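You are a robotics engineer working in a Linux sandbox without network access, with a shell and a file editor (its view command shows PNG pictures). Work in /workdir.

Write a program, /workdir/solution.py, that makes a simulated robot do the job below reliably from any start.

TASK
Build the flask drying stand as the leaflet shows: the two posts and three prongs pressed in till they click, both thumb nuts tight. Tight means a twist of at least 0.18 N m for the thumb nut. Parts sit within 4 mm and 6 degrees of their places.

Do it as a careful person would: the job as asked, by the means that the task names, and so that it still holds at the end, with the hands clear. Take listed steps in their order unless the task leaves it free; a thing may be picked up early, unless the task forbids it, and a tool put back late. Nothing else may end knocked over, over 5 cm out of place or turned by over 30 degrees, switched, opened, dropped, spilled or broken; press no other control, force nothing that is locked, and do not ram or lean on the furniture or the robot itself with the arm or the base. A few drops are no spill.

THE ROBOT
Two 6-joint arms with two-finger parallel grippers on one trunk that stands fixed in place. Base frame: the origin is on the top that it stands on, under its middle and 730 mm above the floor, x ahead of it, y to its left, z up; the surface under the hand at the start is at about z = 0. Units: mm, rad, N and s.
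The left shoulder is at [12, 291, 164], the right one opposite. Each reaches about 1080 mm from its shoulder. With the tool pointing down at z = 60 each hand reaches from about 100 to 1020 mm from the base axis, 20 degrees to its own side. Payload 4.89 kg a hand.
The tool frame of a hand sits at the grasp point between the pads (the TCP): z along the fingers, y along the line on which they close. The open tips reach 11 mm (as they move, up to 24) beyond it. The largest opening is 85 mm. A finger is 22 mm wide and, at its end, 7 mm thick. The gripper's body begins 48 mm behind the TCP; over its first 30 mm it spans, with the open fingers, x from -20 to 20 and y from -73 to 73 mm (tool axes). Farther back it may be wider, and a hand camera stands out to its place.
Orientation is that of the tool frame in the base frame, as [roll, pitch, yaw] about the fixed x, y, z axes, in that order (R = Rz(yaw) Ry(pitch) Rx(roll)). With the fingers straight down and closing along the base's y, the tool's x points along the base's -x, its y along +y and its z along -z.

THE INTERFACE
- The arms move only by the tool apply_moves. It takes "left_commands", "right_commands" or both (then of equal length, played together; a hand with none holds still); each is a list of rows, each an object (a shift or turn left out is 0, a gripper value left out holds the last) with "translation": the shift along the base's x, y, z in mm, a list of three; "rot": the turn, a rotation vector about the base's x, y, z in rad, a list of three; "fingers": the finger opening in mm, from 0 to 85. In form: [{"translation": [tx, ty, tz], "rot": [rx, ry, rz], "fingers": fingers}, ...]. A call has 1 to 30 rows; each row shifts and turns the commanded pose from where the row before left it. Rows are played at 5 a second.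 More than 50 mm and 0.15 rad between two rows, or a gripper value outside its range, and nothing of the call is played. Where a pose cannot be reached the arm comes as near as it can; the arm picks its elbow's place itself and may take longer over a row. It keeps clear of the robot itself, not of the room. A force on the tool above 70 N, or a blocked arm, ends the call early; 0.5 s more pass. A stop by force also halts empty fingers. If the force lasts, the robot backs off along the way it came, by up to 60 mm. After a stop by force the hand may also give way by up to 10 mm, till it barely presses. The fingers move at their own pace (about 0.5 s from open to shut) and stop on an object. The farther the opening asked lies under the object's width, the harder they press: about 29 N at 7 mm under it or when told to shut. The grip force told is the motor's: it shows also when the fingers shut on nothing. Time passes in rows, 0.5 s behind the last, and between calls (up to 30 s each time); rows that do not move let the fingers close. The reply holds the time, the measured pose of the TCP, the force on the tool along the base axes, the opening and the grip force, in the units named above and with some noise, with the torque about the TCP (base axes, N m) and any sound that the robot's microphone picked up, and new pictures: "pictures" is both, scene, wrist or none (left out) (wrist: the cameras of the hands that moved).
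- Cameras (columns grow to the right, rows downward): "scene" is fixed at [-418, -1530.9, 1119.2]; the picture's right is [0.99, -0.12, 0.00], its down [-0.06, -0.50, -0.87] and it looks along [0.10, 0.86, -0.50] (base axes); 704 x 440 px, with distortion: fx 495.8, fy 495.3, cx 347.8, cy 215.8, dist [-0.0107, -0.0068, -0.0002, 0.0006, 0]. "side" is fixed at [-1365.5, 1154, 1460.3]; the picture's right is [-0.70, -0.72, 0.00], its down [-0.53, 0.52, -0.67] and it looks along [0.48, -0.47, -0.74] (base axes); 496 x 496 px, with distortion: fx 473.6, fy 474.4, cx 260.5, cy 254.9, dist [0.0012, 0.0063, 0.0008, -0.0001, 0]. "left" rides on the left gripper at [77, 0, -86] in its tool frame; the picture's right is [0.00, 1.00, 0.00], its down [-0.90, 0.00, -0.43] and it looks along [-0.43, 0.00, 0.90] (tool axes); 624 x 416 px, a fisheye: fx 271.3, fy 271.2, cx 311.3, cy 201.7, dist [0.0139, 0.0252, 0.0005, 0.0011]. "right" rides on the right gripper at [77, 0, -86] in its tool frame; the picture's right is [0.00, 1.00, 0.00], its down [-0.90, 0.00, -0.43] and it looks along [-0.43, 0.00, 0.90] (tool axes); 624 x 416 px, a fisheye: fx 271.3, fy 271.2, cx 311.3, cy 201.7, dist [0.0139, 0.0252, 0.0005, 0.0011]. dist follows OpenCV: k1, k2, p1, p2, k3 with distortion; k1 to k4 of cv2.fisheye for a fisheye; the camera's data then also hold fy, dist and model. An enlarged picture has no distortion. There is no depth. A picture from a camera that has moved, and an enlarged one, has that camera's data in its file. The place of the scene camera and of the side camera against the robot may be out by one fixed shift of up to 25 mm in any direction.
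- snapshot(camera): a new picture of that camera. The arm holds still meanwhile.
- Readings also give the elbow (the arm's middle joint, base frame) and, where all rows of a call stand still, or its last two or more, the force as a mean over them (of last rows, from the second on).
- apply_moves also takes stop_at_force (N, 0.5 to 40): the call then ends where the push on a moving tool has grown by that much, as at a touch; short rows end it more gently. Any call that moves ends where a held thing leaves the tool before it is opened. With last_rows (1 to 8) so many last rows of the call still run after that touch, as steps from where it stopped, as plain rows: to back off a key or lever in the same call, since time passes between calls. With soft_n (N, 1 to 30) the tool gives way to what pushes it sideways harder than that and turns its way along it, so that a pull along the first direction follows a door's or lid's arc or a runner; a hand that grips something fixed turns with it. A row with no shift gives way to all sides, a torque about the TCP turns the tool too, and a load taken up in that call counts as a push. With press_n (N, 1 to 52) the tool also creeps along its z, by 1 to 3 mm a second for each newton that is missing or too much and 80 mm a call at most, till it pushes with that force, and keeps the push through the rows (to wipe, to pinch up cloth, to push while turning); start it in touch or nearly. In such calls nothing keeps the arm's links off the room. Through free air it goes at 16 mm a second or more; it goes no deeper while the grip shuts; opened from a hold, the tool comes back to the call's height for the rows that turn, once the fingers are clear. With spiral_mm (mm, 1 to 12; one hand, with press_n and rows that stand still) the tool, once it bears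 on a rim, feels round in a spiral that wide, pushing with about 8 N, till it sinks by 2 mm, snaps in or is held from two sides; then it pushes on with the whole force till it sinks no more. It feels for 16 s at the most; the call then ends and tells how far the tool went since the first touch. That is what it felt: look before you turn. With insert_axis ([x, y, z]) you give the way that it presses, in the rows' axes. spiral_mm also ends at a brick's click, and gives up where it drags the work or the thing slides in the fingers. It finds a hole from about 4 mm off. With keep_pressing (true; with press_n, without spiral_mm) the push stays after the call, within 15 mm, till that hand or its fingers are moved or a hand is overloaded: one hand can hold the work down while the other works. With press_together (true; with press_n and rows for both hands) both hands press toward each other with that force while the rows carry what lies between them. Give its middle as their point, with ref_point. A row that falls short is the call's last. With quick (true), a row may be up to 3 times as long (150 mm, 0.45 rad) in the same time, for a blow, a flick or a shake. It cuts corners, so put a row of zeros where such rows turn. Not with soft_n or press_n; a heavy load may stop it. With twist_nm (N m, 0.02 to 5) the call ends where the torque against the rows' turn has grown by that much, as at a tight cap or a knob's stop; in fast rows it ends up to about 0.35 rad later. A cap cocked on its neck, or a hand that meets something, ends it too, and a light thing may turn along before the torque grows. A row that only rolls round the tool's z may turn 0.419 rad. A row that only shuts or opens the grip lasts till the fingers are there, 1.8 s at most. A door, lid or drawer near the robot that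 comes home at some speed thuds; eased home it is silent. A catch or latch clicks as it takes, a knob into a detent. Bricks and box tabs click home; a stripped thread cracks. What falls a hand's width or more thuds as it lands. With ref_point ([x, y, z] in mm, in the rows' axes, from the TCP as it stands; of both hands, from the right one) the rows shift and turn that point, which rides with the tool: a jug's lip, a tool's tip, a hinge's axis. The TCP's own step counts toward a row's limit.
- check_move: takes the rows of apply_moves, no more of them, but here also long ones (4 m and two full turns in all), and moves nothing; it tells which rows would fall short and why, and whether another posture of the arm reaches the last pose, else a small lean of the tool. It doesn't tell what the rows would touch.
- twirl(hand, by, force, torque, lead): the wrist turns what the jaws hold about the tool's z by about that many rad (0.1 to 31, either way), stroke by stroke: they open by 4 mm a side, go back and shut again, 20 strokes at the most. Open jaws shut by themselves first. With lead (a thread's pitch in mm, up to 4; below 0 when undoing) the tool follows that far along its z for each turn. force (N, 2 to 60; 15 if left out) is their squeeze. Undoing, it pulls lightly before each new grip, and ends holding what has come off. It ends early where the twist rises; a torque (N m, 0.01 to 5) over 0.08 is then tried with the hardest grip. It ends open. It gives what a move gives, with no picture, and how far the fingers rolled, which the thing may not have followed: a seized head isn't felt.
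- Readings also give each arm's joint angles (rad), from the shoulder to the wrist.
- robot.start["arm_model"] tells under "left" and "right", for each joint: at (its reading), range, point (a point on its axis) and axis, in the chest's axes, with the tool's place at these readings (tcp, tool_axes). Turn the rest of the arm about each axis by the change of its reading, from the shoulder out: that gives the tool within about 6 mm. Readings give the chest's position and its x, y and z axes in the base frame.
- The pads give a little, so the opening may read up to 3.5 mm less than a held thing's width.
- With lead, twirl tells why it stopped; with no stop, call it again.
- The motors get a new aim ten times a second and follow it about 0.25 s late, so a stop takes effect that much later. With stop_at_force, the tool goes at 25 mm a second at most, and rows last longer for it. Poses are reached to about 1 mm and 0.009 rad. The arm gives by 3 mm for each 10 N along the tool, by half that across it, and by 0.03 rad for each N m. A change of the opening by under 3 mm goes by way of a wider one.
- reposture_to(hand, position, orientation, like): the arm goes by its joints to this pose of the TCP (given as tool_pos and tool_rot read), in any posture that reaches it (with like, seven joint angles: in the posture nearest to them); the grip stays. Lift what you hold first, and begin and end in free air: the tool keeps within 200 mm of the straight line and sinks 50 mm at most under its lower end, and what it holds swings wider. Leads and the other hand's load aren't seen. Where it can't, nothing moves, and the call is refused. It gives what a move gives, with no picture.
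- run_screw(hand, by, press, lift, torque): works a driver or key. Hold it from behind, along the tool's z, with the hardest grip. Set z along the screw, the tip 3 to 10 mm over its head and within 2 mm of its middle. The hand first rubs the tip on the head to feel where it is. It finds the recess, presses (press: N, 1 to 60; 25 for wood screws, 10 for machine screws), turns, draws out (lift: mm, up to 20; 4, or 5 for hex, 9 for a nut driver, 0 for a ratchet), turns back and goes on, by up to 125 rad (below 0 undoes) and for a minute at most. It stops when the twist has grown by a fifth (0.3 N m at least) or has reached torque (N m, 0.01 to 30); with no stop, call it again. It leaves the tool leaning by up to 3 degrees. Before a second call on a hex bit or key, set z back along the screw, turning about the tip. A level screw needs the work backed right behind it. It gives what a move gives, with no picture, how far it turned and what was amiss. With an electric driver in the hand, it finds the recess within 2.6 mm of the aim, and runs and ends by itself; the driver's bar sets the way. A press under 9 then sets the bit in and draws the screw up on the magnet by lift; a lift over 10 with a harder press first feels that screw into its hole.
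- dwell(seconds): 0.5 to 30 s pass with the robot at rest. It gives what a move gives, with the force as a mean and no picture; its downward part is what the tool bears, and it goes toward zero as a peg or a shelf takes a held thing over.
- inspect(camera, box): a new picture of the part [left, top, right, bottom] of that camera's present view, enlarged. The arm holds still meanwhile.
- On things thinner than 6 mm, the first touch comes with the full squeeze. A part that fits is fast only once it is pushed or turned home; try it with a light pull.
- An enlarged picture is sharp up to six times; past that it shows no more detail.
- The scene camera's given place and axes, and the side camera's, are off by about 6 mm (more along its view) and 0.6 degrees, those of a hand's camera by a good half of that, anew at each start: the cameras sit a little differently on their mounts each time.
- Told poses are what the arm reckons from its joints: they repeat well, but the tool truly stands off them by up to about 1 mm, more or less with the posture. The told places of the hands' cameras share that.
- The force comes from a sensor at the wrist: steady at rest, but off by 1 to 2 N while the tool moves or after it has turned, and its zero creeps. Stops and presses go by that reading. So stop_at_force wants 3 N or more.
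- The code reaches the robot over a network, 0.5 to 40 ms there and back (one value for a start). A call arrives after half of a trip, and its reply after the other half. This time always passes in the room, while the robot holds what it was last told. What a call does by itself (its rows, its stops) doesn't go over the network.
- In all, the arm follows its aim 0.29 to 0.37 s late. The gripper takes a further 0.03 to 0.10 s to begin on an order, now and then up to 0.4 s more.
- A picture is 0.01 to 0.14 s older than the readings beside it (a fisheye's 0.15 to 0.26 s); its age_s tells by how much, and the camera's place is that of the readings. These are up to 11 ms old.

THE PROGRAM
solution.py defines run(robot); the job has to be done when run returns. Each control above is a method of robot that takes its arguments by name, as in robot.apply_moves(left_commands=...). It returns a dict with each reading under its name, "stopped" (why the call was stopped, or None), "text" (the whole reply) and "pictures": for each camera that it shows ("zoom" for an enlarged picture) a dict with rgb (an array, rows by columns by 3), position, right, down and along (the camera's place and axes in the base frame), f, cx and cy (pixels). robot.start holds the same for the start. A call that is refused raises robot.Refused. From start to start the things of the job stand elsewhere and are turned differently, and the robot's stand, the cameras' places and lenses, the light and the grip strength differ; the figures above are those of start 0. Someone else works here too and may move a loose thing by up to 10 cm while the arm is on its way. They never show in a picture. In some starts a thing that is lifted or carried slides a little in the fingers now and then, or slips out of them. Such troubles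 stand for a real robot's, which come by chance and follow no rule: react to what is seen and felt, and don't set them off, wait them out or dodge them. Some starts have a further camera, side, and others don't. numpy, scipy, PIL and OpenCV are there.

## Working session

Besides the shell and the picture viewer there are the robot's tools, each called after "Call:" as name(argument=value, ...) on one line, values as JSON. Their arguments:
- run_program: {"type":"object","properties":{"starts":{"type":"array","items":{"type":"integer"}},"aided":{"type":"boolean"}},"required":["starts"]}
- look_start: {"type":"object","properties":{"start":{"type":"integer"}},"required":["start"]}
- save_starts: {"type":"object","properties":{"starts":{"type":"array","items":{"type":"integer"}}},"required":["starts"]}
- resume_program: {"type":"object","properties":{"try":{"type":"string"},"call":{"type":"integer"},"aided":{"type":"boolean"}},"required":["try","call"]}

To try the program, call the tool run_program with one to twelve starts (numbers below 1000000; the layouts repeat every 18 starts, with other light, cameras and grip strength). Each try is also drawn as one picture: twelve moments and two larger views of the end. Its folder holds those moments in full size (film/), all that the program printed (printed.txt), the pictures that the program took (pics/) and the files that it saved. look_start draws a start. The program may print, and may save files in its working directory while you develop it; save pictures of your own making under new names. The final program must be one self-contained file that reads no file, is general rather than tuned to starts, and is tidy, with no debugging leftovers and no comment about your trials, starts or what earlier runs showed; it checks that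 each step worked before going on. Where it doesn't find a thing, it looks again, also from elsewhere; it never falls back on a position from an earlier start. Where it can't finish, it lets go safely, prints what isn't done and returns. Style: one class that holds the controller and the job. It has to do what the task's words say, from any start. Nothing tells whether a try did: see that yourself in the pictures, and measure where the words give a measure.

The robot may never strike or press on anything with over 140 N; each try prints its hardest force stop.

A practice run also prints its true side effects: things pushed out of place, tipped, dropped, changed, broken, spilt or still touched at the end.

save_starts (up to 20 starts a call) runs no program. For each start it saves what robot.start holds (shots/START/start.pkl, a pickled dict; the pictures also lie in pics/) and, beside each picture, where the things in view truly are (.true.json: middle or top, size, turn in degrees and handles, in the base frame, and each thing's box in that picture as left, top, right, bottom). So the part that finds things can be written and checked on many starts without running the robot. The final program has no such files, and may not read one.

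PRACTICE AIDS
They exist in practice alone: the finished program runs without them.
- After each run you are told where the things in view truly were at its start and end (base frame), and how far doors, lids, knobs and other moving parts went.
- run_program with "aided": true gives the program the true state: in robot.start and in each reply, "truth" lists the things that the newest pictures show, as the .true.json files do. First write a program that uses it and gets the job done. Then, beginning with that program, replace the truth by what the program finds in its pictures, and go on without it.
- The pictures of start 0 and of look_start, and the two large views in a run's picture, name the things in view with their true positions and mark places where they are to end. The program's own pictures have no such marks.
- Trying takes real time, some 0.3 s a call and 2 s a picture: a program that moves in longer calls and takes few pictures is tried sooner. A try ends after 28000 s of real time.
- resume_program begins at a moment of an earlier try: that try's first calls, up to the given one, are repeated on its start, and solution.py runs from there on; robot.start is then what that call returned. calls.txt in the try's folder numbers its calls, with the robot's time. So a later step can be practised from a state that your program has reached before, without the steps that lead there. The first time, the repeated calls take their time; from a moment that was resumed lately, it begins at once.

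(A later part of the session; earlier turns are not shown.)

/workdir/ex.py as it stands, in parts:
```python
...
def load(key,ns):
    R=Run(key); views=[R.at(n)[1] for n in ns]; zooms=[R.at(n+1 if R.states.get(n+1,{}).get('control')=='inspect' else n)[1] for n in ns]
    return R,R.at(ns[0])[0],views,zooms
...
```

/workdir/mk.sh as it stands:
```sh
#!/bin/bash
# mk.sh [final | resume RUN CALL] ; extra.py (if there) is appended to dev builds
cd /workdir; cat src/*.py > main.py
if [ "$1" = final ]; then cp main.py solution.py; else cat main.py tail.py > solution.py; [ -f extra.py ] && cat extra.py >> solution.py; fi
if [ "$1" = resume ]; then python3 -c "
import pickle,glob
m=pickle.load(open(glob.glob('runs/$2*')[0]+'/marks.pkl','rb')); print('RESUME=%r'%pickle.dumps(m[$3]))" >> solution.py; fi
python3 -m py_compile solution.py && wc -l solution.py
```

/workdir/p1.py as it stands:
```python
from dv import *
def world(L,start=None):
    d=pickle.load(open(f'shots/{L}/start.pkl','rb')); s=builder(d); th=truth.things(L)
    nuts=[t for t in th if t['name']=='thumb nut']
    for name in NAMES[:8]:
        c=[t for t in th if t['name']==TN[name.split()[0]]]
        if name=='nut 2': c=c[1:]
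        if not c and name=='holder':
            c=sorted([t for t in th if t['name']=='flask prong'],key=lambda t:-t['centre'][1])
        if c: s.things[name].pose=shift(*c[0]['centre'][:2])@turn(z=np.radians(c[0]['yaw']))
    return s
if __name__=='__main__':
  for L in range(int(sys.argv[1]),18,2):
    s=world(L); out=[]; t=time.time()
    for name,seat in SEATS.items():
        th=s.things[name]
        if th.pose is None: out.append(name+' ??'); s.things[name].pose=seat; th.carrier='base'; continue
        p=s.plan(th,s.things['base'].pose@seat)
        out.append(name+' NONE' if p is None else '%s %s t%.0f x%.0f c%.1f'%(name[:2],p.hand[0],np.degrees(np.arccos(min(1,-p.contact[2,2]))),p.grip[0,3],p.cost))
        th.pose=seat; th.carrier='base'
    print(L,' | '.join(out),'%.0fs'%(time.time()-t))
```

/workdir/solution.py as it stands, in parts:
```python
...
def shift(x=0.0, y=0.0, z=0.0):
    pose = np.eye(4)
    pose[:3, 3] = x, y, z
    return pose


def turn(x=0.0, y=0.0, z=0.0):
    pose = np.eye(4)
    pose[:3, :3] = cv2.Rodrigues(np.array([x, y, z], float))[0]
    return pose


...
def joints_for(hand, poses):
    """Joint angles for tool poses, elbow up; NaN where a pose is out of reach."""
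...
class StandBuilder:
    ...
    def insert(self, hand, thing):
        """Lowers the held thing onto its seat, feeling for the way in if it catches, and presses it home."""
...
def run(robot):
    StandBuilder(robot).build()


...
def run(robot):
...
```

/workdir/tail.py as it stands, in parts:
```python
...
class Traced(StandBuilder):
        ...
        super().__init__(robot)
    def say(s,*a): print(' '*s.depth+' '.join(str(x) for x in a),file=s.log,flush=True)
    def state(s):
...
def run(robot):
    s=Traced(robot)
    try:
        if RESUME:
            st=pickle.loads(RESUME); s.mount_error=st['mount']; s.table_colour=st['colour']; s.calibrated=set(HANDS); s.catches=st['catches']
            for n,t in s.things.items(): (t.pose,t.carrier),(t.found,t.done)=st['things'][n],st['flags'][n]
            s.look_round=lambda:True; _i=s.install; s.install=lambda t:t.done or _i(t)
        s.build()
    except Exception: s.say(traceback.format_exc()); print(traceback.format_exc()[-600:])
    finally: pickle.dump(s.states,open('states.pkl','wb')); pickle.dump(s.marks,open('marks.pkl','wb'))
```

```bash
cd /workdir && cat src/g_job.py
```

```text
    # ------------------------------------------------------------ handling

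    def holds(self, hand, thing):
        return -4.5 < self.gap(hand) - thing.kind.width < 2.5

    def lower(self, hand, depth, force, pace=2.0, up=UP):
        """Goes down till the tool has gone that deep or meets that force; tells whether it met it."""
        count = int(np.clip(np.ceil(depth / pace), 1, 30))
        rows = [row(-up * depth / count)] * count
        return bool(self.call('apply_moves', **{hand + '_commands': rows}, stop_at_force=force)['stopped'])

    def lift(self, hand, height):
        self.must(self.move(hand, shift(*height * approach(self.tool(hand))) @ self.tool(hand), speed=0.4))

    def press(self, hand, force, **options):
        if self.tool(hand)[2, 2] > -0.998:
            options['insert_axis'] = [0, 0, -1]
        self.call('apply_moves', **{hand + '_commands': [row()] * 5}, press_n=force, **options)

    def align(self, hand, pose, point=(0, 0, 0)):
        """Goes to a pose such that this point of the tool frame is as close to its place as the arm's steps allow."""
        self.must(self.move(hand, pose, rest=2, speed=0.6))
        for _ in range(3):
            twist = np.round(rotation_between(self.tool(hand), pose) / (1.15 * TURN_STEP)) * TURN_STEP
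            turned = shift(*self.tool(hand)[:3, 3]) @ turn(*twist) @ shift(*-self.tool(hand)[:3, 3]) @ self.tool(hand)
            travel = np.round((carry(pose, point) - carry(turned, point)) / (1.1 * SHIFT_STEP)) * SHIFT_STEP
            if not (travel[:2].any() or abs(travel[2]) > 1.5 or twist.any()):
                break
            self.must(self.call('apply_moves', **{hand + '_commands': [row(travel, twist), row(), row()]})['stopped'])

    def pick(self, thing, seat):
        """Grips a thing such that it can go onto this seat; tells whether there was a way."""
        for _ in range(4):
            for hand in HANDS:
                self.rise(hand)
            self.find(thing)
            stance = self.plan(thing, seat)
            if stance is None:
                return False
            hand, planned = stance.hand, self.pose_of(thing)
            self.follow(stance.ways)
            self.set_gap(hand, thing.kind.width + OPENING)
            if self.is_there(hand, thing, stance.grip, planned):
                self.must(self.move(hand, self.pose_of(thing) @ inverse(planned) @ stance.above, rest=2, speed=0.6))
                if self.is_there(hand, thing, stance.grip, planned):
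                    self.grasp(hand, thing, self.pose_of(thing) @ stance.grip, stance.hover)
                    return True
        raise RuntimeError(f'the {thing.name} is not where it was seen')

    def is_there(self, hand, thing, grip, planned):
        """Looks whether a thing still lies as planned, with room for the hand round it."""
        view = self.snapshot(hand)
        if self.share_in_sight(thing, view) > 0.3 and not self.track(thing, view):
            gone = thing.carrier == 'holder' and not self.track(self.things['holder'], view)
            self.lose(self.things['holder'] if gone else thing)
            return False
        self.watch(view, self.things.get(thing.carrier, thing))
        pose = self.pose_of(thing)
        if thing.kind.turns > 4 and abs(pose[2, 2]) > 0.9:
            self.put(thing, shift(*(pose - planned)[:3, 3]) @ planned, thing.carrier)
        return apart(thing.kind, self.pose_of(thing), planned) < 15 and self.taking(hand, thing, grip) is not None

    def grasp(self, hand, thing, contact, hover):
        """Comes down round a thing, grips it and, unless it is on its seat already, lifts it clear."""
        seated, aside = thing.carrier == 'base', self.way_out(thing)
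        up = approach(contact)
        self.align(hand, shift(*hover * up) @ contact)
        if self.lower(hand, (self.tool(hand) - contact)[:3, 3] @ up, 7, 4, up):
            self.lift(hand, hover)
            raise RuntimeError(f'the fingers met something on the way down to the {thing.name}')
        self.set_gap(hand, 0)
        if not self.holds(hand, thing):
            self.set_gap(hand, thing.kind.width + OPENING)
            self.lift(hand, hover)
            raise RuntimeError(f'the fingers did not close on the {thing.name}')
        self.put(thing, self.pose_of(thing), hand)
        thing.pose[1, 3] -= carry(thing.pose, thing.kind.spots[0])[1]
        if not seated:
            if aside[:3, 3].any():
                self.must(self.move(hand, shift(z=2) @ aside @ self.tool(hand), speed=0.3))
            self.lift(hand, hover)
            self.rise(hand)

    def measure_in_hand(self, hand, thing, view):
        """Measures how a thing sits between the pads, also if it has slid or swivelled; tells whether it shows there."""
        if not self.holds(hand, thing):
            raise RuntimeError(f'the {thing.name} has left the fingers')
        pose, pads = self.pose_of(thing), self.tool(hand) @ shift(z=18)
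        guesses = [shift(z=-slide) @ pose for slide in (0, 7, 14, 21, 28)]
        guesses += [pads @ turn(y=way * angle) @ inverse(pads) @ pose for angle in (0.1, 0.2, 0.3, 0.45, 0.6) for way in (-1, 1)]
        least, quality = 0.55, 0.0
        for guess in guesses:
            fit = self.fit(thing, [view], guess, HELD, frame=self.tool(hand))
            if fit.quality > least:
                self.put(thing, fit.pose, hand)
            quality = max(quality, fit.quality)
            least = max(0.7, quality + 0.1)
            if quality > 0.8:
                break
        return quality > 0.48

    def measure_base(self, hand, view):
        """Measures the base afresh, from beside the present pose if the held thing hides too much of it."""
        base, here = self.things['base'], self.tool(hand)
        for aside in (None, shift(y=85), shift(y=-85), shift(x=-90), shift(x=90)):
            if aside is not None:
                if self.slack(hand, straight(here, here @ aside)).min() < 0:
                    continue
                self.must(self.move(hand, here @ aside, rest=2))
                view = self.snapshot(hand)
            found = self.share_in_sight(base, view) > 0.3 and self.track(base, view)
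            if aside is not None:
                self.must(self.move(hand, here))
            if found:
                return
        self.lose(base)
        raise RuntimeError('the base is not where it was seen')

    def carry_to(self, hand, thing, seat):
        """Carries the held thing to high above a seat; gives the stance for setting it down, or None if there is none."""
        stances = self.settings(hand, thing, inverse(thing.pose), seat, self.joints(hand)[5])
        return next((stance for stance in stances[:4] if self.reach(hand, stance.postures)), None)

    def bring(self, hand, thing):
        """Brings the held part to just above its seat; tells whether it is held such that this could be done."""
        base, seat = self.things['base'], SEATS[thing.name]
        for _ in range(3):
            stance = self.carry_to(hand, thing, base.pose @ seat)
            if stance is None:
                return False
            view = self.snapshot(hand)
            if not self.measure_in_hand(hand, thing, view):
                return False
            self.measure_base(hand, view)
            contact = base.pose @ seat @ stance.spin @ inverse(thing.pose)
            if length((contact - stance.contact)[:3, 3]) < 35 and length(rotation_between(contact, stance.contact)) < 0.1:
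                break
        else:
            raise RuntimeError(f'the {thing.name} and its seat keep moving')
        for height in (12, 6):
            above = shift(z=thing.kind.lead_in + height) @ base.pose @ seat @ stance.spin
            self.align(hand, above @ inverse(thing.pose), thing.pose[:3, 3])
            if height > 6:
                view = self.snapshot(hand)
                self.measure_in_hand(hand, thing, view)
                if self.share_in_sight(base, view) > 0.3:
                    self.track(base, view)
        return True

    def insert(self, hand, thing):
        """Lowers the held thing onto its seat, feeling for the way in if it catches, and presses it home."""
        seat = self.things['base'].pose @ SEATS[thing.name]
        level = seat[2, 3] + THREAD * (thing.kind is KINDS['nut'])
        before = min(self.catches, len(self.pegs_in()))

        def missing():
            return self.pose_of(thing)[2, 3] - level

        def home():
            return self.catches > before if thing.name in IN_HOLDER else missing() < 2.5

        self.lower(hand, missing() + 3, 4.5)
        self.press(hand, thing.kind.push)
        if not home():
            self.press(hand, max(8, thing.kind.push), spiral_mm=4)
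            self.lower(hand, missing() + 3, 4.5)
            self.press(hand, thing.kind.push)
        if not (self.holds(hand, thing) and home()):
            self.lift(hand, thing.kind.lead_in + 12 - missing())
            thing.misfits += 1
            if thing.misfits % 2 == 0 and self.holds(hand, thing):
                self.shift_aside(thing)
                self.lose(thing)
            raise RuntimeError(f'the {thing.name} did not go home')
        yaw, step = rotation_between(seat, self.pose_of(thing))[2], 2 * np.pi / thing.kind.turns
        self.put(thing, seat @ turn(z=round(yaw / step) * step), 'base')

    def let_go(self, hand, thing):
        self.set_gap(hand, thing.kind.width + OPENING)
        top = carry(self.pose_of(thing), thing.kind.corners)[:, 2].max()
        self.lift(hand, max(20, top + 10 - self.lowest(self.tool(hand), self.gap(hand))))

    def set_down(self, hand, thing):
        """Lowers the held thing till it rests on something, and lets go."""
        self.lower(hand, self.lowest(self.tool(hand), self.gap(hand)) + 3, 4.5, pace=4)
        self.put(thing, laid_flat(thing.kind, self.pose_of(thing)))
        self.let_go(hand, thing)

    def shift_aside(self, thing):
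        """Puts a thing down on a free place of the table, upright or on its side, where it can be gripped better."""
        ways = (LYING, UPRIGHT) if thing.name in IN_HOLDER else (UPRIGHT, LYING)
        for place in (place for way in ways if way in thing.kind.looks for place in self.free_places(thing, way)):
            if thing.carrier in HANDS or self.pick(thing, place):
                hand = thing.carrier
                stance = self.carry_to(hand, thing, shift(z=6) @ place)
                if stance:
                    self.must(self.move(hand, shift(z=100) @ stance.contact, rest=2))
                    thing.pose = thing.pose @ inverse(stance.spin)
                    return self.set_down(hand, thing)
        raise RuntimeError(f'found no way to handle the {thing.name}')

    # ------------------------------------------------------------ the thumb nuts

    def roll(self, hand, angle, before=(), pace=0.4, sink=0.0, **options):
        """Plays these rows, then turns the hand clockwise seen from above; gives the stop and the torque at rest."""
        count = max(1, int(np.ceil(abs(angle) / pace)))
        rows = [*before, *[row((0, 0, -sink / count), (0, 0, -angle / count))] * count, row(), row(), row()]
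        reply = self.call('apply_moves', **{hand + '_commands': rows}, **options)
        return reply['stopped'], reply[hand + '_wrist_torque'][2]

    def room_to_roll(self, hand, nut, way, most=STROKE):
        """How far the hand can roll this way round the nut."""
        angle = 0.0
        while angle < most and self.slack(hand, self.tool(hand) @ turn(z=way * (angle + 0.25)), nut.name)[0] > -2:
            angle += 0.2
        return angle

    def twist_home(self, hand, nut, idle):
        """Twists a gripped nut on in small steps and opens; tells whether it has borne the twist of a tight nut."""
        room, torque = self.room_to_roll(hand, nut, 1, 1.6), idle
        while room > 0.05 and torque - idle < TWIST_AIM - 0.02:
            angle = min(room, np.clip((TWIST_AIM - torque + idle) / 0.6, 0.06, 0.3))
            stopped, torque = self.roll(hand, angle, pace=0.08)
            self.must(stopped)
            room -= angle
        return torque - self.roll(hand, 0, [{'fingers': nut.kind.width + 10}])[1] > TIGHT

    def tighten(self, hand, nut):
        """Runs the gripped nut down its stud stroke by stroke and twists it tight; ends with the fingers open."""
        place = carry(self.pose_of(nut), [0, 0, finger_reach(nut.kind.width) + 5])
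        stopped, _ = self.roll(hand, self.room_to_roll(hand, nut, 1), twist_nm=0.15)
        for _ in range(40):
            self.must(self.roll(hand, -self.room_to_roll(hand, nut, -1), [{'fingers': nut.kind.width + 10}])[0])
            mend = np.round((place - self.tool(hand)[:3, 3]) / (1.1 * SHIFT_STEP)) * SHIFT_STEP
            grip = [row(mend), row(), {'fingers': 0}]
            if stopped:
                idle = self.readings[hand + '_wrist_torque'][2]
                self.must(self.roll(hand, 0, grip, sink=SHIFT_STEP)[0])
                if self.holds(hand, nut) and self.twist_home(hand, nut, idle):
                    return
                stopped = None
            else:
                stopped, _ = self.roll(hand, self.room_to_roll(hand, nut, 1), grip, sink=SHIFT_STEP, twist_nm=0.15)
            if self.gap(hand) < nut.kind.width - 4.5:
                self.lose(nut)
                raise RuntimeError(f'the {nut.name} is off its stud')
        raise RuntimeError(f'the {nut.name} did not come tight')

    # ------------------------------------------------------------ the job

    def push_home(self, thing):
        """Presses on top of a part with the shut finger tips; tells whether it stands as low as it should."""
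        first, pose = self.hand_at_work(), self.pose_of(thing)
        top = carry(pose, [0, 0, thing.kind.corners[:, 2].max() + finger_reach(0)])
        self.rise(first)
        yaw = np.arctan2(-self.tool(first)[1, 0], -self.tool(first)[0, 0])
        for hand, spin in product((first, other_hand(first)), (0, 1, -1, 2, -2, 3)):
            contact = shift(*top) @ turn(z=yaw + spin) @ DOWN
            postures = joints_for(hand, straight(contact, shift(z=max(20, 232 - top[2])) @ contact))
            if self.rooms(hand, postures, 0, handled=thing.name).min() > 0 and self.reach(hand, postures):
                self.set_gap(hand, 0)
                self.align(hand, shift(z=10) @ contact)
                self.lower(hand, 13, 4.5)
                self.press(hand, 12)
                height = self.tool(hand)[2, 3] - top[2]
                self.lift(hand, 20)
                self.set_gap(hand, thing.kind.width + OPENING)
                return abs(height) < 3
        raise RuntimeError(f'found no way to press on the {thing.name}')

    def pegs_in(self):
        return [name for name in IN_HOLDER if self.things[name].carrier == 'base']

    def mend_catches(self):
        """Presses the pegs home again while a catch that was heard to pop out has not snapped back in."""
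        for name in reversed(self.pegs_in()):
            if self.catches < len(self.pegs_in()):
                cap = self.things[name.replace('post', 'nut')]
                self.push_home(cap if cap.carrier == 'base' else self.things[name])
        return True

    def install(self, thing):
        """One go at a part: takes it, brings it to its seat, fixes it there and looks; tells whether it is in."""
        base, seat = self.things['base'], SEATS[thing.name]
        self.find(base)
        if thing.carrier not in HANDS and not self.pick(thing, base.pose @ seat):
            if thing.carrier != 'base':
                self.shift_aside(thing)
            return False
        hand = thing.carrier
        if length((self.pose_of(thing) - base.pose @ seat)[:3, 3]) > 10 and not self.bring(hand, thing):
            self.shift_aside(thing)
            return False
        self.insert(hand, thing)
        if thing.kind is KINDS['nut']:
            self.tighten(hand, thing)
        self.let_go(hand, thing)
        if thing.kind is KINDS['nut'] and not self.push_home(thing):
            raise RuntimeError(f'the {thing.name} is not down on the shelf')
        self.rise(hand)
        view = self.snapshot(hand)
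        if self.share_in_sight(base, view) > 0.3:
            self.refit(base, view)
        if not self.sits(thing, view):
            self.lose(thing)
            raise RuntimeError(f'the {thing.name} does not show on its seat')
        thing.done = True
        return True

    def recover(self):
        """Notes what has left the fingers; opens empty hands and takes them up."""
        for hand in HANDS:
            thing = self.held_by(hand)
            if thing and not self.holds(hand, thing):
                self.lose(thing)
            if self.held_by(hand) is None:
                if self.readings[hand + '_finger_force'] > 2:
                    self.set_gap(hand, min(85, self.gap(hand) + OPENING))
                self.rise(hand)

    def persist(self, step, *arguments):
        """Tries a step, with a fresh start after each setback; tells whether it has worked."""
        for _ in range(ATTEMPTS):
            try:
                self.recover()
                if step(*arguments):
                    return True
            except (RuntimeError, self.robot.Refused) as setback:
                print(f'Setback: {setback}')
        return False

    def stand_back(self):
        """Puts down what a hand still holds, and takes the arm clear of the stand."""
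        for hand in (hand for hand in HANDS if self.held_by(hand)):
            try:
                self.shift_aside(self.held_by(hand))
            except RuntimeError:
                if self.held_by(hand) and self.holds(hand, self.held_by(hand)):
                    self.set_down(hand, self.held_by(hand))
        hand = self.hand_at_work()
        self.rise(hand)
        any(self.reach(hand, [parked]) for parked in PARKINGS[3::4])
        return True

    def look_round(self):
        """Finds the things on the table and calibrates both hand cameras."""
        for hand in HANDS:
            self.must(self.move(hand, shift(z=430 - self.tool(hand)[2, 3]) @ self.tool(hand)))
        self.search(*[self.things[name] for name in NAMES[:3]])
        for hand in sorted(set(HANDS) - self.calibrated, key=lambda hand: hand != self.hand_at_work()):
            self.calibrate(hand)
        self.search(*self.things.values())
        return True

    def build(self):
        if self.persist(self.look_round):
            for name in SEATS:
                if not (self.persist(self.install, self.things[name]) and self.persist(self.mend_catches)):
                    break
        self.persist(self.stand_back)
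        left = [name for name in SEATS if not self.things[name].done]
        left += ['a catch that was heard to pop out'] * (self.catches < len(self.pegs_in()))
        print('Not done: ' + ', '.join(left) if left else 'The stand is built.')


def run(robot):
    StandBuilder(robot).build()
```

```bash
cd /workdir && python3 - <<'E'
s=open('tail.py').read()
s=s.replace("def say(s,*a): print(' '*s.depth+' '.join(str(x) for x in a),file=s.log,flush=True)","def say(s,*a): s.log.write(' '*s.depth+' '.join(str(x) for x in a)+'\\n'); s.log.flush()")
s=s.replace("s.say(traceback.format_exc()); print(traceback.format_exc()[-600:])","s.say(traceback.format_exc()); __import__('builtins').print(traceback.format_exc()[-300:])")
open('tail.py','w').write(s)
E
./mk.sh && cat fk.py | head -60; ls runs | tail -5; ls shots | head -30
```

```text
1845 solution.py
from p1 import *
class Fake:
    class Refused(Exception): pass
    def __init__(f,start): f.start={k:v for k,v in start.items() if k!='pictures'}; f.r=dict(f.start); f.rows=0
    def apply_moves(f,left_commands=None,right_commands=None,**k):
        r=f.r=dict(f.r); r['stopped']=None
        for h,rows in(('left',left_commands),('right',right_commands)):
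            if not rows: continue
            T=shift(*r[h+'_tool_pos']); T[:3,:3]=Rotation.from_euler('xyz',r[h+'_tool_rot']).as_matrix()
            for w in rows:
                f.rows+=1; T[:3,3]+=w.get('translation',0); T[:3,:3]=turn(*w.get('rot',[0,0,0]))[:3,:3]@T[:3,:3]
                if 'fingers' in w: r[h+'_finger_gap']=w['fingers']
            q=joints_for(h,T)[0]
            if not np.isfinite(q).all(): r['stopped']='unreachable'; continue
            r[h+'_tool_pos']=T[:3,3]; r[h+'_tool_rot']=Rotation.from_matrix(T[:3,:3]).as_euler('xyz'); r[h+'_joint angles']=np.insert(q,2,0)
        return r
HOLD={6:(425,-330,-95),11:(305,-446,-109),12:(290,-190,-90),5:(323,-235,-91)}
def fake(L):
    s=world(L); s.robot=Fake(s.readings)
    import glob
    for d in glob.glob('runs/016_start%d'%L):
        st=pickle.load(open(d+'/states.pkl','rb')); k=sorted(st)[30]; s.things['holder'].pose=st[k]['things']['holder'][0]
    for t in s.things.values(): t.found=t.pose is not None
    for h in HANDS: s.move(h,shift(z=430-s.tool(h)[2,3])@s.tool(h))
    return s
def play(s,L,verbose=True):
    out=[]
    for h in HANDS:
        n=sum(s.reach(h,[q]) for q in s.views_over(h,s.things['base'].pose[:3,3],[235,370]))
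        if n<5: out.append('calib %s %d'%(h,n))
    for name,seat in SEATS.items():
        th=s.things[name]; S=s.things['base'].pose@seat
        if th.pose is not None:
          for goal in [S]+s.free_places(th,UPRIGHT):
            p=s.plan(th,goal)
            if p: break
          if p is None: out.append(name+' NO PLAN')
          else:
            h=p.hand; s.follow(p.ways); tl=np.degrees(np.arccos(min(1,-p.contact[2,2])))
            if tl>1 or goal is not S or p.ways.gap<90 or p.grip[0,3]**2>100: out.append("%s %s t%.0f x%.0f gap%.0f%s"%(name,h[0],tl,p.grip[0,3],p.ways.gap,"" if goal is S else " aside"))
            s.set_gap(h,th.kind.width); s.move(h,p.contact); s.put(th,s.pose_of(th),h); s.move(h,p.above); s.rise(h)
            if not any(s.reach(h,q.postures) for q in s.settings(h,th,inverse(th.pose),goal,s.joints(h)[5])[:4]): out.append(name+' NO SET')
            s.set_gap(h,th.kind.width+OPENING)
        th.pose=seat; th.carrier='base'
    s.stand_back()
    return out
if __name__=='__main__':
  for L in range(int(sys.argv[1]),18,2):
    s=fake(L); t=time.time(); out=play(s,L)
    print(L,out,'rows',s.robot.rows,'%.0fs'%(time.time()-t),s.joints('left')[:3],s.joints('right')[:3])
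021_start73
021_start74
021_start75
021_start76
021_start77
0
1
10
11
12
13
14
15
16
17
2
3
4
5
6
7
8
9
```

```bash
cd /workdir && mkdir -p /tmp/sm && cd /tmp/sm && cat > sm.py <<'E'
import sys,pickle; sys.path.insert(0,'/workdir')
import solution, numpy as np
from solution import *
st=pickle.load(open('/workdir/shots/0/start.pkl','rb'))
class Fake:
    class Refused(Exception): pass
    def __init__(f,start): f.start=start; f.r=dict(start); f.n=0
    def apply_moves(f,left_commands=None,right_commands=None,**k):
        r=f.r=dict(f.r); r['stopped']=None; r['text']=''; r['t']=0
        for h,rows in(('left',left_commands),('right',right_commands)):
            if not rows: continue
            T=shift(*r[h+'_tool_pos']); T[:3,:3]=Rotation.from_euler('xyz',r[h+'_tool_rot']).as_matrix()
            for w in rows:
                T[:3,3]+=w.get('translation',0); T[:3,:3]=turn(*w.get('rot',[0,0,0]))[:3,:3]@T[:3,:3]
            q=joints_for(h,T)[0]
            r[h+'_tool_pos']=T[:3,3]; r[h+'_tool_rot']=Rotation.from_matrix(T[:3,:3]).as_euler('xyz'); r[h+'_joint angles']=np.insert(q,2,0)
        return r
    def snapshot(f,camera):
        f.n+=1
        if f.n>3: raise KeyError('enough')
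        return f.r
    def inspect(f,camera,box): return dict(f.r,pictures={'zoom':f.r['pictures'][camera]})
solution.run(Fake(st))
E
python3 sm.py; head -30 log.txt
```

```text
call(control,**k)
           ~~~~~~~~~~~~^^^^^^^^^^^^^
  File "/workdir/solution.py", line 717, in call
    reply = getattr(self.robot, control)(**arguments)
  File "/tmp/sm/sm.py", line 20, in snapshot
    if f.n>3: raise KeyError('enough')
              ^^^^^^^^^^^^^^^^^^^^^^^^
KeyError: 'enough'

#1 t0 mv5 l  [553.2  91.8 430. ] F [0.0, 0.0, 0.0] Tz 0.0 g 85.3  
#2 t0 mv3 r  [ 549.1 -380.9  430. ] F [0.0, 0.0, 0.0] Tz 0.0 g 85.3  
#3 t0 mv6 r  [ 459.73 -443.52  419.64] F [0.0, 0.0, 0.0] Tz 0.0 g 85.3  
#4 t0 mv25 l  [420. 150. 430.] F [0.0, 0.0, 0.0] Tz 0.0 g 85.3  
#5 snapshot left  
> spot leaflet
 cand leaflet (None,) [(0.86, 623.0, -45.0), (0.71, 624.0, -64.0), (0.66, 634.0, -29.0)]
< spot True at [622.9 -45.1 135. ] yaw -91.7 tilt 0.0 
> spot base
 cand base (None,) [(0.64, 404.0, 50.0), (0.6, 385.0, 46.0), (0.59, 559.0, 634.0)]
< spot False unknown 
> spot holder
 cand holder (None,) [(0.62, 527.0, -75.0), (0.53, 386.0, -60.0), (0.52, 547.0, -16.0)]
< spot False unknown 
#6 t0 mv30 l  [402.34 149.97 430.03] F [0.0, 0.0, 0.0] Tz 0.0 g 85.3  
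#7 t0 mv6 l  [400. 150. 430.] F [0.0, 0.0, 0.0] Tz 0.0 g 85.3  
#8 snapshot left  
> spot base
 cand base (None,) [(0.64, 404.0, 50.0), (0.6, 385.0, 46.0), (0.59, 559.0, 634.0)]
< spot False unknown 
> spot holder
 cand holder (None,) [(0.62, 527.0, -75.0), (0.53, 386.0, -60.0), (0.52, 547.0, -16.0)]
< spot False unknown 
#9 t0 mv12 l  [459.73 443.52 419.64] F [0.0, 0.0, 0.0] Tz 0.0 g 85.3  
#10 t0 mv29 r  [ 420. -150.  430.] F [0.0, 0.0, 0.0] Tz 0.0 g 85.3  
#11 snapshot right  
> spot base
 cand base (None,) [(0.74, 377.0, 9.0), (0.73, 360.0, -5.0), (0.69, 359.0, -51.0)]
 #12 inspect right [456, 0, 611, 155] 
 fit base q 0.13 seen 0.72 moved [-1.05 -0.22 -0.77] [ 0.  0. 34.] 
```

Call:
run_program(starts=[66,67,68,69,70,71,72,73,74,75,76,77], aided=true)

```text
start 66: the program ran to its end; ended at 2659 s after 1522 calls; force stops 0; side effects: none; picture: runs/022_start66/film.png
truly, at the start (base frame, mm): drying stand base middle [213.0, 85.0, 26.0], turned -89.0 degrees; draining grid middle [-58.0, 257.0, 5.0], turned 126.0 degrees; slotted shelf middle [262.0, 364.0, 5.0], turned -60.0 degrees; brush cup middle [-30.0, -294.0, 35.0], turned -8.0 degrees; flask prong middle [295.0, -192.0, 70.0], turned -101.0 degrees; flask prong middle [285.0, -241.0, 70.0], turned -101.0 degrees; flask prong middle [276.0, -290.0, 70.0], turned -101.0 degrees; square post middle [314.0, -94.0, 78.0], turned -101.0 degrees; thumb nut middle [161.0, -288.0, 9.0], turned 23.0 degrees; square post middle [304.0, -143.0, 78.0], turned -101.0 degrees; thumb nut middle [93.0, 85.0, 9.0], turned -168.0 degrees; drying stand leaflet middle [503.0, 144.0, 133.0], turned -89.0 degrees; bud vase middle [530.0, -380.0, 75.0], turned -90.0 degrees; peg holder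 middle [295.0, -192.0, 9.0], turned -101.0 degrees
truly, at the end (base frame, mm): drying stand base middle [213.0, 85.0, 26.0], turned -89.0 degrees; draining grid middle [177.0, 115.0, 29.0], turned 91.0 degrees; slotted shelf middle [262.0, 364.0, 5.0], turned -60.0 degrees; brush cup middle [179.0, -12.0, 59.0], turned 170.0 degrees; flask prong middle [176.0, 179.0, 91.0], turned -54.0 degrees; flask prong middle [65.0, 108.0, 7.0], turned -88.0 degrees; flask prong middle [240.0, -86.0, 20.0], turned -144.0 degrees; square post middle [263.0, 99.0, 31.0], turned 118.0 degrees; thumb nut middle [161.0, -288.0, 9.0], turned 23.0 degrees; square post middle [260.0, -14.0, 97.0], turned -89.0 degrees; thumb nut middle [93.0, 85.0, 9.0], turned -166.0 degrees; paper napkins middle [520.0, 560.0, 66.0], turned -78.0 degrees
grid:29 cup:64 post1:FAIL1169 post2:27 prong1:75 prong2:FAIL34 prong3:FAIL33

start 67: the program ran to its end; ended at 3165 s after 1784 calls; force stops 0; side effects: none; picture: runs/022_start67/film.png
truly, at the start (base frame, mm): drying stand base middle [386.0, 80.0, 26.0], turned -116.0 degrees; draining grid middle [146.0, 205.0, 5.0], turned -52.0 degrees; slotted shelf middle [459.0, 363.0, 5.0], turned -89.0 degrees; brush cup middle [507.0, -125.0, 35.0], turned 13.0 degrees; flask prong middle [413.0, -240.0, 70.0], turned -92.0 degrees; flask prong middle [411.0, -290.0, 70.0], turned -92.0 degrees; flask prong middle [409.0, -340.0, 70.0], turned -92.0 degrees; square post middle [416.0, -140.0, 78.0], turned -92.0 degrees; thumb nut middle [323.0, -372.0, 9.0], turned -14.0 degrees; square post middle [415.0, -190.0, 78.0], turned -92.0 degrees; thumb nut middle [222.0, -93.0, 9.0], turned -156.0 degrees; drying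 stand leaflet middle [653.0, 109.0, 133.0], turned -90.0 degrees; bud vase middle [680.0, -430.0, 75.0], turned -90.0 degrees; peg holder middle [413.0, -240.0, 9.0], turned -92.0 degrees
truly, at the end (base frame, mm): drying stand base middle [386.0, 80.0, 26.0], turned -116.0 degrees; draining grid middle [366.0, 122.0, 29.0], turned -116.0 degrees; slotted shelf middle [426.0, 60.0, 154.0], turned -115.0 degrees; brush cup middle [312.0, 8.0, 59.0], turned 45.0 degrees; flask prong middle [493.0, -142.0, 7.0], turned -30.0 degrees; flask prong middle [366.0, 123.0, 91.0], turned -60.0 degrees; flask prong middle [338.0, 64.0, 91.0], turned -55.0 degrees; square post middle [469.0, 151.0, 97.0], turned 154.0 degrees; thumb nut middle [383.0, -30.0, 174.0], turned -50.0 degrees; square post middle [383.0, -30.0, 97.0], turned -115.0 degrees; thumb nut middle [361.0, 13.0, 38.0], turned -104.0 degrees; drying stand leaflet middle [653.0, 109.0, 133.0], turned -90.0 degrees; peg holder middle [413.0, -240.0, 9.0], turned -92.0 degrees
grid:27 cup:38 post1:81 post2:234 shelf:33 nut1:FAIL1106 nut2:64 prong1:FAIL30 prong2:83 prong3:28

start 68: the program ran to its end; ended at 935 s after 535 calls; force stops 0; side effects: none; picture: runs/022_start68/film.png
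truly, at the start (base frame, mm): drying stand base middle [305.0, 68.0, 26.0], turned -97.0 degrees; draining grid middle [180.0, 336.0, 5.0], turned -101.0 degrees; slotted shelf middle [408.0, 386.0, 5.0], turned -90.0 degrees; brush cup middle [555.0, -180.0, 35.0], turned -169.0 degrees; flask prong middle [409.0, -270.0, 70.0], turned -95.0 degrees; flask prong middle [404.0, -319.0, 70.0], turned -95.0 degrees; flask prong middle [400.0, -369.0, 70.0], turned -95.0 degrees; square post middle [418.0, -170.0, 78.0], turned -95.0 degrees; thumb nut middle [222.0, -285.0, 9.0], turned -43.0 degrees; square post middle [413.0, -220.0, 78.0], turned -95.0 degrees; thumb nut middle [297.0, -237.0, 9.0], turned 178.0 degrees; drying stand leaflet middle [583.0, 125.0, 133.0], turned -82.0 degrees; bud vase middle [680.0, -430.0, 75.0], turned -90.0 degrees; peg holder middle [409.0, -270.0, 9.0], turned -95.0 degrees
truly, at the end (base frame, mm): drying stand base middle [305.0, 68.0, 26.0], turned -97.0 degrees; draining grid middle [273.0, 102.0, 29.0], turned -97.0 degrees; slotted shelf middle [452.0, 138.0, 5.0], turned -84.0 degrees; brush cup middle [530.0, -127.0, 24.0], turned -112.0 degrees; flask prong middle [399.0, 34.0, 7.0], turned 4.0 degrees; flask prong middle [433.0, -149.0, 24.0], turned 20.0 degrees; flask prong middle [266.0, 37.0, 91.0], turned -66.0 degrees; square post middle [362.0, 162.0, 97.0], turned 173.0 degrees; thumb nut middle [222.0, -285.0, 9.0], turned -43.0 degrees; square post middle [338.0, -37.0, 97.0], turned -97.0 degrees; thumb nut middle [297.0, -237.0, 9.0], turned 178.0 degrees; drying stand leaflet middle [583.0, 125.0, 133.0], turned -82.0 degrees; peg holder middle [409.0, -270.0, 9.0], turned -95.0 degrees
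grid:63 cup:FAIL32 post1:84 post2:65 shelf:FAIL33 prong1:FAIL32 prong2:FAIL137 prong3:28

start 69: the program ran to its end; ended at 2135 s after 1056 calls; force stops 0; side effects: none; picture: runs/022_start69/film.png
truly, at the start (base frame, mm): drying stand base middle [251.0, 156.0, 26.0], turned 127.0 degrees; draining grid middle [205.0, 520.0, 5.0], turned -159.0 degrees; slotted shelf middle [380.0, 499.0, 5.0], turned 93.0 degrees; brush cup middle [464.0, 149.0, 35.0], turned -55.0 degrees; flask prong middle [445.0, -176.0, 70.0], turned -90.0 degrees; flask prong middle [445.0, -226.0, 70.0], turned -90.0 degrees; flask prong middle [446.0, -276.0, 70.0], turned -90.0 degrees; square post middle [444.0, -76.0, 78.0], turned -90.0 degrees; thumb nut middle [212.0, -201.0, 9.0], turned -39.0 degrees; square post middle [445.0, -126.0, 78.0], turned -90.0 degrees; thumb nut middle [348.0, -220.0, 9.0], turned 100.0 degrees; drying stand leaflet middle [635.0, 165.0, 133.0], turned -89.0 degrees; bud vase middle [680.0, -330.0, 75.0], turned -90.0 degrees; peg holder middle [445.0, -176.0, 9.0], turned -90.0 degrees; paper napkins middle [670.0, 610.0, 66.0], turned -78.0 degrees
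truly, at the end (base frame, mm): drying stand base middle [249.0, 157.0, 26.0], turned 127.0 degrees; draining grid middle [296.0, 155.0, 29.0], turned 127.0 degrees; slotted shelf middle [213.0, 129.0, 154.0], turned -53.0 degrees; brush cup middle [219.0, 256.0, 59.0], turned -137.0 degrees; flask prong middle [295.0, 155.0, 91.0], turned -73.0 degrees; flask prong middle [335.0, 103.0, 91.0], turned -32.0 degrees; flask prong middle [311.0, -70.0, 64.0], turned -142.0 degrees; square post middle [273.0, 50.0, 97.0], turned -52.0 degrees; thumb nut middle [273.0, 50.0, 174.0], turned -90.0 degrees; square post middle [152.0, 209.0, 97.0], turned -53.0 degrees; thumb nut middle [152.0, 209.0, 174.0], turned 73.0 degrees; drying stand leaflet middle [635.0, 165.0, 133.0], turned -89.0 degrees
grid:28 cup:86 post1:61 post2:116 shelf:35 nut1:57 nut2:59 prong1:61 prong2:122 prong3:FAIL358

start 70: the program ran to its end; ended at 644 s after 414 calls; force stops 0; side effects: none; picture: runs/022_start70/film.png
truly, at the start (base frame, mm): drying stand base middle [283.0, 16.0, 26.0], turned 18.0 degrees; draining grid middle [205.0, 238.0, 5.0], turned 144.0 degrees; slotted shelf middle [478.0, 291.0, 5.0], turned -115.0 degrees; brush cup middle [133.0, -149.0, 35.0], turned 8.0 degrees; flask prong middle [425.0, -358.0, 70.0], turned -84.0 degrees; flask prong middle [431.0, -408.0, 70.0], turned -84.0 degrees; flask prong middle [436.0, -458.0, 70.0], turned -84.0 degrees; square post middle [415.0, -259.0, 78.0], turned -84.0 degrees; thumb nut middle [433.0, -126.0, 9.0], turned 179.0 degrees; square post middle [420.0, -309.0, 78.0], turned -84.0 degrees; thumb nut middle [230.0, -162.0, 9.0], turned -5.0 degrees; drying stand leaflet middle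 [611.0, -94.0, 133.0], turned -93.0 degrees; bud vase middle [680.0, -530.0, 75.0], turned -90.0 degrees; peg holder middle [425.0, -358.0, 9.0], turned -84.0 degrees
truly, at the end (base frame, mm): drying stand base middle [283.0, 16.0, 26.0], turned 17.0 degrees; draining grid middle [266.0, -27.0, 29.0], turned -163.0 degrees; slotted shelf middle [478.0, 291.0, 5.0], turned -115.0 degrees; brush cup middle [387.0, 10.0, 59.0], turned 48.0 degrees; flask prong middle [203.0, -47.0, 91.0], turned 134.0 degrees; flask prong middle [265.0, -27.0, 91.0], turned -74.0 degrees; flask prong middle [327.0, -8.0, 91.0], turned -12.0 degrees; square post middle [174.0, 29.0, 97.0], turned -162.0 degrees; thumb nut middle [433.0, -126.0, 9.0], turned 179.0 degrees; square post middle [411.0, -380.0, 26.0], turned 5.0 degrees; thumb nut middle [230.0, -162.0, 9.0], turned -5.0 degrees; drying stand leaflet middle [611.0, -94.0, 133.0], turned -93.0 degrees; peg holder middle [426.0, -356.0, 9.0], turned -84.0 degrees
grid:57 cup:32 post1:51 post2:FAIL92 prong1:63 prong2:31 prong3:29

start 71: the program ran to its end; ended at 3360 s after 1942 calls; force stops 0; side effects: dry post1 was dropped, not set down; dry grid was dropped, not set down; dry post0 was dropped, not set down; picture: runs/022_start71/film.png
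truly, at the start (base frame, mm): drying stand base middle [306.0, 105.0, 26.0], turned 144.0 degrees; draining grid middle [269.0, 381.0, 5.0], turned 33.0 degrees; slotted shelf middle [530.0, 322.0, 5.0], turned 15.0 degrees; brush cup middle [304.0, -294.0, 35.0], turned -73.0 degrees; flask prong middle [452.0, -225.0, 70.0], turned -98.0 degrees; flask prong middle [445.0, -275.0, 70.0], turned -98.0 degrees; flask prong middle [438.0, -324.0, 70.0], turned -98.0 degrees; square post middle [465.0, -126.0, 78.0], turned -98.0 degrees; thumb nut middle [310.0, -83.0, 9.0], turned -94.0 degrees; square post middle [459.0, -176.0, 78.0], turned -98.0 degrees; thumb nut middle [281.0, -197.0, 9.0], turned 9.0 degrees; drying stand leaflet middle [634.0, 8.0, 133.0], turned -89.0 degrees; peg holder middle [452.0, -225.0, 9.0], turned -98.0 degrees; bud vase middle [680.0, -430.0, 75.0], turned -90.0 degrees
truly, at the end (base frame, mm): drying stand base middle [312.0, 114.0, 26.0], turned 147.0 degrees; draining grid middle [358.0, 128.0, 29.0], turned -33.0 degrees; slotted shelf middle [530.0, 322.0, 5.0], turned 15.0 degrees; brush cup middle [251.0, 198.0, 59.0], turned 121.0 degrees; flask prong middle [530.0, 23.0, 7.0], turned -179.0 degrees; flask prong middle [357.0, 128.0, 91.0], turned -34.0 degrees; flask prong middle [303.0, 163.0, 91.0], turned 51.0 degrees; square post middle [372.0, 21.0, 97.0], turned -33.0 degrees; thumb nut middle [310.0, -84.0, 9.0], turned -94.0 degrees; square post middle [205.0, 74.0, 7.0], turned 156.0 degrees; thumb nut middle [281.0, -197.0, 9.0], turned 9.0 degrees; drying stand leaflet middle [634.0, 8.0, 133.0], turned -89.0 degrees
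grid:105 cup:57 post1:87 post2:FAIL1501 prong1:FAIL31 prong2:29 prong3:63

start 72: the program ran to its end; ended at 3700 s after 1833 calls; force stops 0; side effects: none; picture: runs/022_start72/film.png
truly, at the start (base frame, mm): drying stand base middle [350.0, 52.0, 26.0], turned -82.0 degrees; draining grid middle [181.0, 263.0, 5.0], turned -87.0 degrees; slotted shelf middle [514.0, 389.0, 5.0], turned -123.0 degrees; brush cup middle [263.0, -163.0, 35.0], turned -110.0 degrees; flask prong middle [401.0, -283.0, 70.0], turned -77.0 degrees; flask prong middle [412.0, -332.0, 70.0], turned -77.0 degrees; flask prong middle [423.0, -381.0, 70.0], turned -77.0 degrees; square post middle [378.0, -186.0, 78.0], turned -77.0 degrees; thumb nut middle [289.0, -237.0, 9.0], turned -122.0 degrees; square post middle [389.0, -235.0, 78.0], turned -77.0 degrees; thumb nut middle [561.0, -334.0, 9.0], turned 146.0 degrees; drying stand leaflet middle [625.0, -36.0, 133.0], turned -90.0 degrees; bud vase middle [680.0, -430.0, 75.0], turned -90.0 degrees; peg holder middle [401.0, -283.0, 9.0], turned -77.0 degrees
truly, at the end (base frame, mm): drying stand base middle [350.0, 51.0, 26.0], turned -82.0 degrees; draining grid middle [310.0, 76.0, 29.0], turned -82.0 degrees; slotted shelf middle [395.0, 57.0, 154.0], turned 98.0 degrees; brush cup middle [328.0, -50.0, 59.0], turned -101.0 degrees; flask prong middle [300.0, 140.0, 91.0], turned 11.0 degrees; flask prong middle [310.0, 76.0, 91.0], turned 98.0 degrees; flask prong middle [237.0, 132.0, 7.0], turned -162.0 degrees; square post middle [380.0, 157.0, 97.0], turned -82.0 degrees; thumb nut middle [205.0, -104.0, 14.0], turned -90.0 degrees; square post middle [408.0, -41.0, 97.0], turned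 -82.0 degrees; thumb nut middle [457.0, -5.0, 9.0], turned 61.0 degrees
grid:27 cup:26 post1:66 post2:27 shelf:31 nut1:FAIL250 nut2:FAIL1221 prong1:31 prong2:30 prong3:FAIL63

start 73: the program ran to its end; ended at 953 s after 580 calls; force stops 0; side effects: none; picture: runs/022_start73/film.png
truly, at the start (base frame, mm): drying stand base middle [353.0, 95.0, 26.0], turned -95.0 degrees; draining grid middle [132.0, 229.0, 5.0], turned -97.0 degrees; slotted shelf middle [419.0, 437.0, 5.0], turned 49.0 degrees; brush cup middle [356.0, -412.0, 35.0], turned 150.0 degrees; flask prong middle [447.0, -221.0, 70.0], turned -76.0 degrees; flask prong middle [460.0, -270.0, 70.0], turned -76.0 degrees; flask prong middle [472.0, -318.0, 70.0], turned -76.0 degrees; square post middle [423.0, -124.0, 78.0], turned -76.0 degrees; thumb nut middle [165.0, -242.0, 9.0], turned 44.0 degrees; square post middle [435.0, -173.0, 78.0], turned -76.0 degrees; thumb nut middle [243.0, -107.0, 9.0], turned -88.0 degrees; drying stand leaflet middle [637.0, -6.0, 133.0], turned -89.0 degrees; peg holder middle [447.0, -221.0, 9.0], turned -76.0 degrees; bud vase middle [680.0, -430.0, 75.0], turned -90.0 degrees
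truly, at the end (base frame, mm): 
grid:30 cup:67 post1:98 post2:29 shelf:31 nut1:129 nut2:FAIL32 prong1:FAIL34 prong2:27 prong3:FAIL32

start 74: the program ran to its end; ended at 842 s after 474 calls; force stops 0; side effects: none; picture: runs/022_start74/film.png
truly, at the start (base frame, mm): drying stand base middle [279.0, -29.0, 26.0], turned -68.0 degrees; draining grid middle [103.0, 235.0, 5.0], turned 98.0 degrees; slotted shelf middle [366.0, 257.0, 5.0], turned -103.0 degrees; brush cup middle [63.0, -189.0, 35.0], turned 87.0 degrees; flask prong middle [257.0, -352.0, 70.0], turned -97.0 degrees; flask prong middle [250.0, -402.0, 70.0], turned -97.0 degrees; flask prong middle [244.0, -451.0, 70.0], turned -97.0 degrees; square post middle [269.0, -253.0, 78.0], turned -97.0 degrees; thumb nut middle [85.0, 31.0, 9.0], turned -146.0 degrees; square post middle [263.0, -302.0, 78.0], turned -97.0 degrees; thumb nut middle [410.0, -270.0, 9.0], turned -18.0 degrees; drying stand leaflet middle [550.0, -32.0, 133.0], turned -91.0 degrees; bud vase middle [580.0, -530.0, 75.0], turned -90.0 degrees; peg holder middle [257.0, -352.0, 9.0], turned -97.0 degrees
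truly, at the end (base frame, mm): drying stand base middle [279.0, -29.0, 26.0], turned -68.0 degrees; draining grid middle [234.0, -15.0, 29.0], turned 112.0 degrees; slotted shelf middle [375.0, 88.0, 5.0], turned -63.0 degrees; brush cup middle [177.0, -268.0, 24.0], turned 88.0 degrees; flask prong middle [332.0, -167.0, 22.0], turned -6.0 degrees; flask prong middle [234.0, -15.0, 91.0], turned -25.0 degrees; flask prong middle [348.0, -206.0, 7.0], turned -8.0 degrees; square post middle [284.0, 80.0, 97.0], turned -68.0 degrees; thumb nut middle [85.0, 31.0, 9.0], turned -146.0 degrees; square post middle [357.0, -106.0, 97.0], turned -69.0 degrees; thumb nut middle [410.0, -270.0, 9.0], turned -18.0 degrees
grid:30 cup:FAIL31 post1:52 post2:30 shelf:FAIL30 prong1:FAIL46 prong2:158 prong3:FAIL31

start 75: the program ran to its end; ended at 1752 s after 1067 calls; force stops 0; side effects: none; picture: runs/022_start75/film.png
truly, at the start (base frame, mm): drying stand base middle [169.0, 81.0, 26.0], turned -96.0 degrees; draining grid middle [253.0, 349.0, 5.0], turned 14.0 degrees; slotted shelf middle [352.0, 119.0, 5.0], turned 68.0 degrees; brush cup middle [435.0, -50.0, 35.0], turned 14.0 degrees; flask prong middle [472.0, -255.0, 70.0], turned -93.0 degrees; flask prong middle [469.0, -305.0, 70.0], turned -93.0 degrees; flask prong middle [466.0, -355.0, 70.0], turned -93.0 degrees; square post middle [477.0, -155.0, 78.0], turned -93.0 degrees; thumb nut middle [484.0, 135.0, 9.0], turned -121.0 degrees; square post middle [475.0, -205.0, 78.0], turned -93.0 degrees; thumb nut middle [263.0, -186.0, 9.0], turned -94.0 degrees; drying stand leaflet middle [644.0, 79.0, 133.0], turned -91.0 degrees; peg holder middle [472.0, -255.0, 9.0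], turned -93.0 degrees; bud vase middle [680.0, -430.0, 75.0], turned -90.0 degrees
truly, at the end (base frame, mm): drying stand base middle [169.0, 81.0, 26.0], turned -96.0 degrees; draining grid middle [136.0, 115.0, 29.0], turned 84.0 degrees; slotted shelf middle [214.0, 76.0, 154.0], turned 84.0 degrees; brush cup middle [124.0, -12.0, 59.0], turned 29.0 degrees; flask prong middle [130.0, 49.0, 91.0], turned 112.0 degrees; flask prong middle [136.0, 114.0, 91.0], turned 67.0 degrees; flask prong middle [142.0, 179.0, 91.0], turned 69.0 degrees; square post middle [204.0, -23.0, 97.0], turned 84.0 degrees; thumb nut middle [537.0, 104.0, 11.0], turned -102.0 degrees; square post middle [224.0, 176.0, 97.0], turned -96.0 degrees; thumb nut middle [204.0, -23.0, 174.0], turned -100.0 degrees
grid:31 cup:63 post1:167 post2:401 shelf:31 nut1:FAIL44 nut2:36 prong1:111 prong2:34 prong3:84

start 76: the program ran to its end; ended at 1708 s after 974 calls; force stops 0; side effects: none; picture: runs/022_start76/film.png
truly, at the start (base frame, mm): drying stand base middle [229.0, 46.0, 26.0], turned 76.0 degrees; draining grid middle [142.0, 299.0, 5.0], turned 165.0 degrees; slotted shelf middle [446.0, 430.0, 5.0], turned 30.0 degrees; brush cup middle [161.0, -304.0, 35.0], turned -153.0 degrees; flask prong middle [432.0, -266.0, 70.0], turned -75.0 degrees; flask prong middle [445.0, -314.0, 70.0], turned -75.0 degrees; flask prong middle [458.0, -362.0, 70.0], turned -75.0 degrees; square post middle [405.0, -169.0, 78.0], turned -75.0 degrees; thumb nut middle [358.0, -479.0, 9.0], turned 1.0 degrees; square post middle [418.0, -217.0, 78.0], turned -75.0 degrees; thumb nut middle [399.0, -58.0, 9.0], turned -161.0 degrees; drying stand leaflet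 middle [623.0, 79.0, 133.0], turned -86.0 degrees; bud vase middle [680.0, -430.0, 75.0], turned -90.0 degrees; peg holder middle [432.0, -266.0, 9.0], turned -75.0 degrees
truly, at the end (base frame, mm): drying stand base middle [229.0, 46.0, 26.0], turned 76.0 degrees; draining grid middle [257.0, 8.0, 29.0], turned 76.0 degrees; slotted shelf middle [185.0, 56.0, 154.0], turned -104.0 degrees; brush cup middle [287.0, 130.0, 59.0], turned -108.0 degrees; flask prong middle [241.0, -55.0, 91.0], turned -74.0 degrees; flask prong middle [256.0, 8.0, 91.0], turned 53.0 degrees; flask prong middle [272.0, 71.0, 91.0], turned -14.0 degrees; square post middle [161.0, -41.0, 97.0], turned -104.0 degrees; thumb nut middle [421.0, -376.0, 14.0], turned 65.0 degrees; square post middle [209.0, 154.0, 97.0], turned 76.0 degrees; thumb nut middle [209.0, 154.0, 174.0], turned -147.0 degrees; drying stand leaflet middle [623.0, 79.0, 133.0], turned -86.0 degrees; peg holder middle [432.0, -265.0, 9.0], turned -75.0 degrees
grid:31 cup:69 post1:99 post2:26 shelf:37 nut1:FAIL452 nut2:34 prong1:27 prong2:103 prong3:38

start 77: the program ran to its end; ended at 1659 s after 927 calls; force stops 0; side effects: none; picture: runs/022_start77/film.png
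truly, at the start (base frame, mm): drying stand base middle [265.0, 63.0, 26.0], turned -71.0 degrees; draining grid middle [74.0, 247.0, 5.0], turned -103.0 degrees; slotted shelf middle [334.0, 449.0, 5.0], turned 143.0 degrees; brush cup middle [448.0, -329.0, 35.0], turned 97.0 degrees; flask prong middle [323.0, -235.0, 70.0], turned -91.0 degrees; flask prong middle [323.0, -285.0, 70.0], turned -91.0 degrees; flask prong middle [322.0, -335.0, 70.0], turned -91.0 degrees; square post middle [324.0, -135.0, 78.0], turned -91.0 degrees; thumb nut middle [105.0, 113.0, 9.0], turned -155.0 degrees; square post middle [324.0, -185.0, 78.0], turned -91.0 degrees; thumb nut middle [106.0, -70.0, 9.0], turned -77.0 degrees; drying stand leaflet middle [503.0, 97.0, 133.0], turned -90.0 degrees; bud vase middle [580.0, -430.0, 75.0], turned -90.0 degrees; paper napkins middle [570.0, 510.0, 66.0], turned -78.0 degrees; napkin holder middle [570.0, 510.0, 47.0], turned -78.0 degrees
truly, at the end (base frame, mm): drying stand base middle [265.0, 62.0, 26.0], turned -71.0 degrees; draining grid middle [221.0, 79.0, 29.0], turned -71.0 degrees; slotted shelf middle [334.0, 449.0, 5.0], turned 143.0 degrees; brush cup middle [391.0, 4.0, 29.0], turned -146.0 degrees; flask prong middle [200.0, 141.0, 91.0], turned -11.0 degrees; flask prong middle [404.0, -126.0, 7.0], turned -159.0 degrees; flask prong middle [242.0, 18.0, 91.0], turned -178.0 degrees; square post middle [342.0, 33.0, 31.0], turned 34.0 degrees; thumb nut middle [105.0, 113.0, 9.0], turned -155.0 degrees; square post middle [340.0, -18.0, 97.0], turned -71.0 degrees; thumb nut middle [106.0, -70.0, 9.0], turned -77.0 degrees; drying stand leaflet middle [503.0, 97.0, 133.0], turned -90.0 degrees; peg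 holder middle [324.0, -235.0, 9.0], turned -91.0 degrees
grid:30 cup:FAIL32 post1:FAIL495 post2:62 prong1:25 prong2:FAIL44 prong3:166
```

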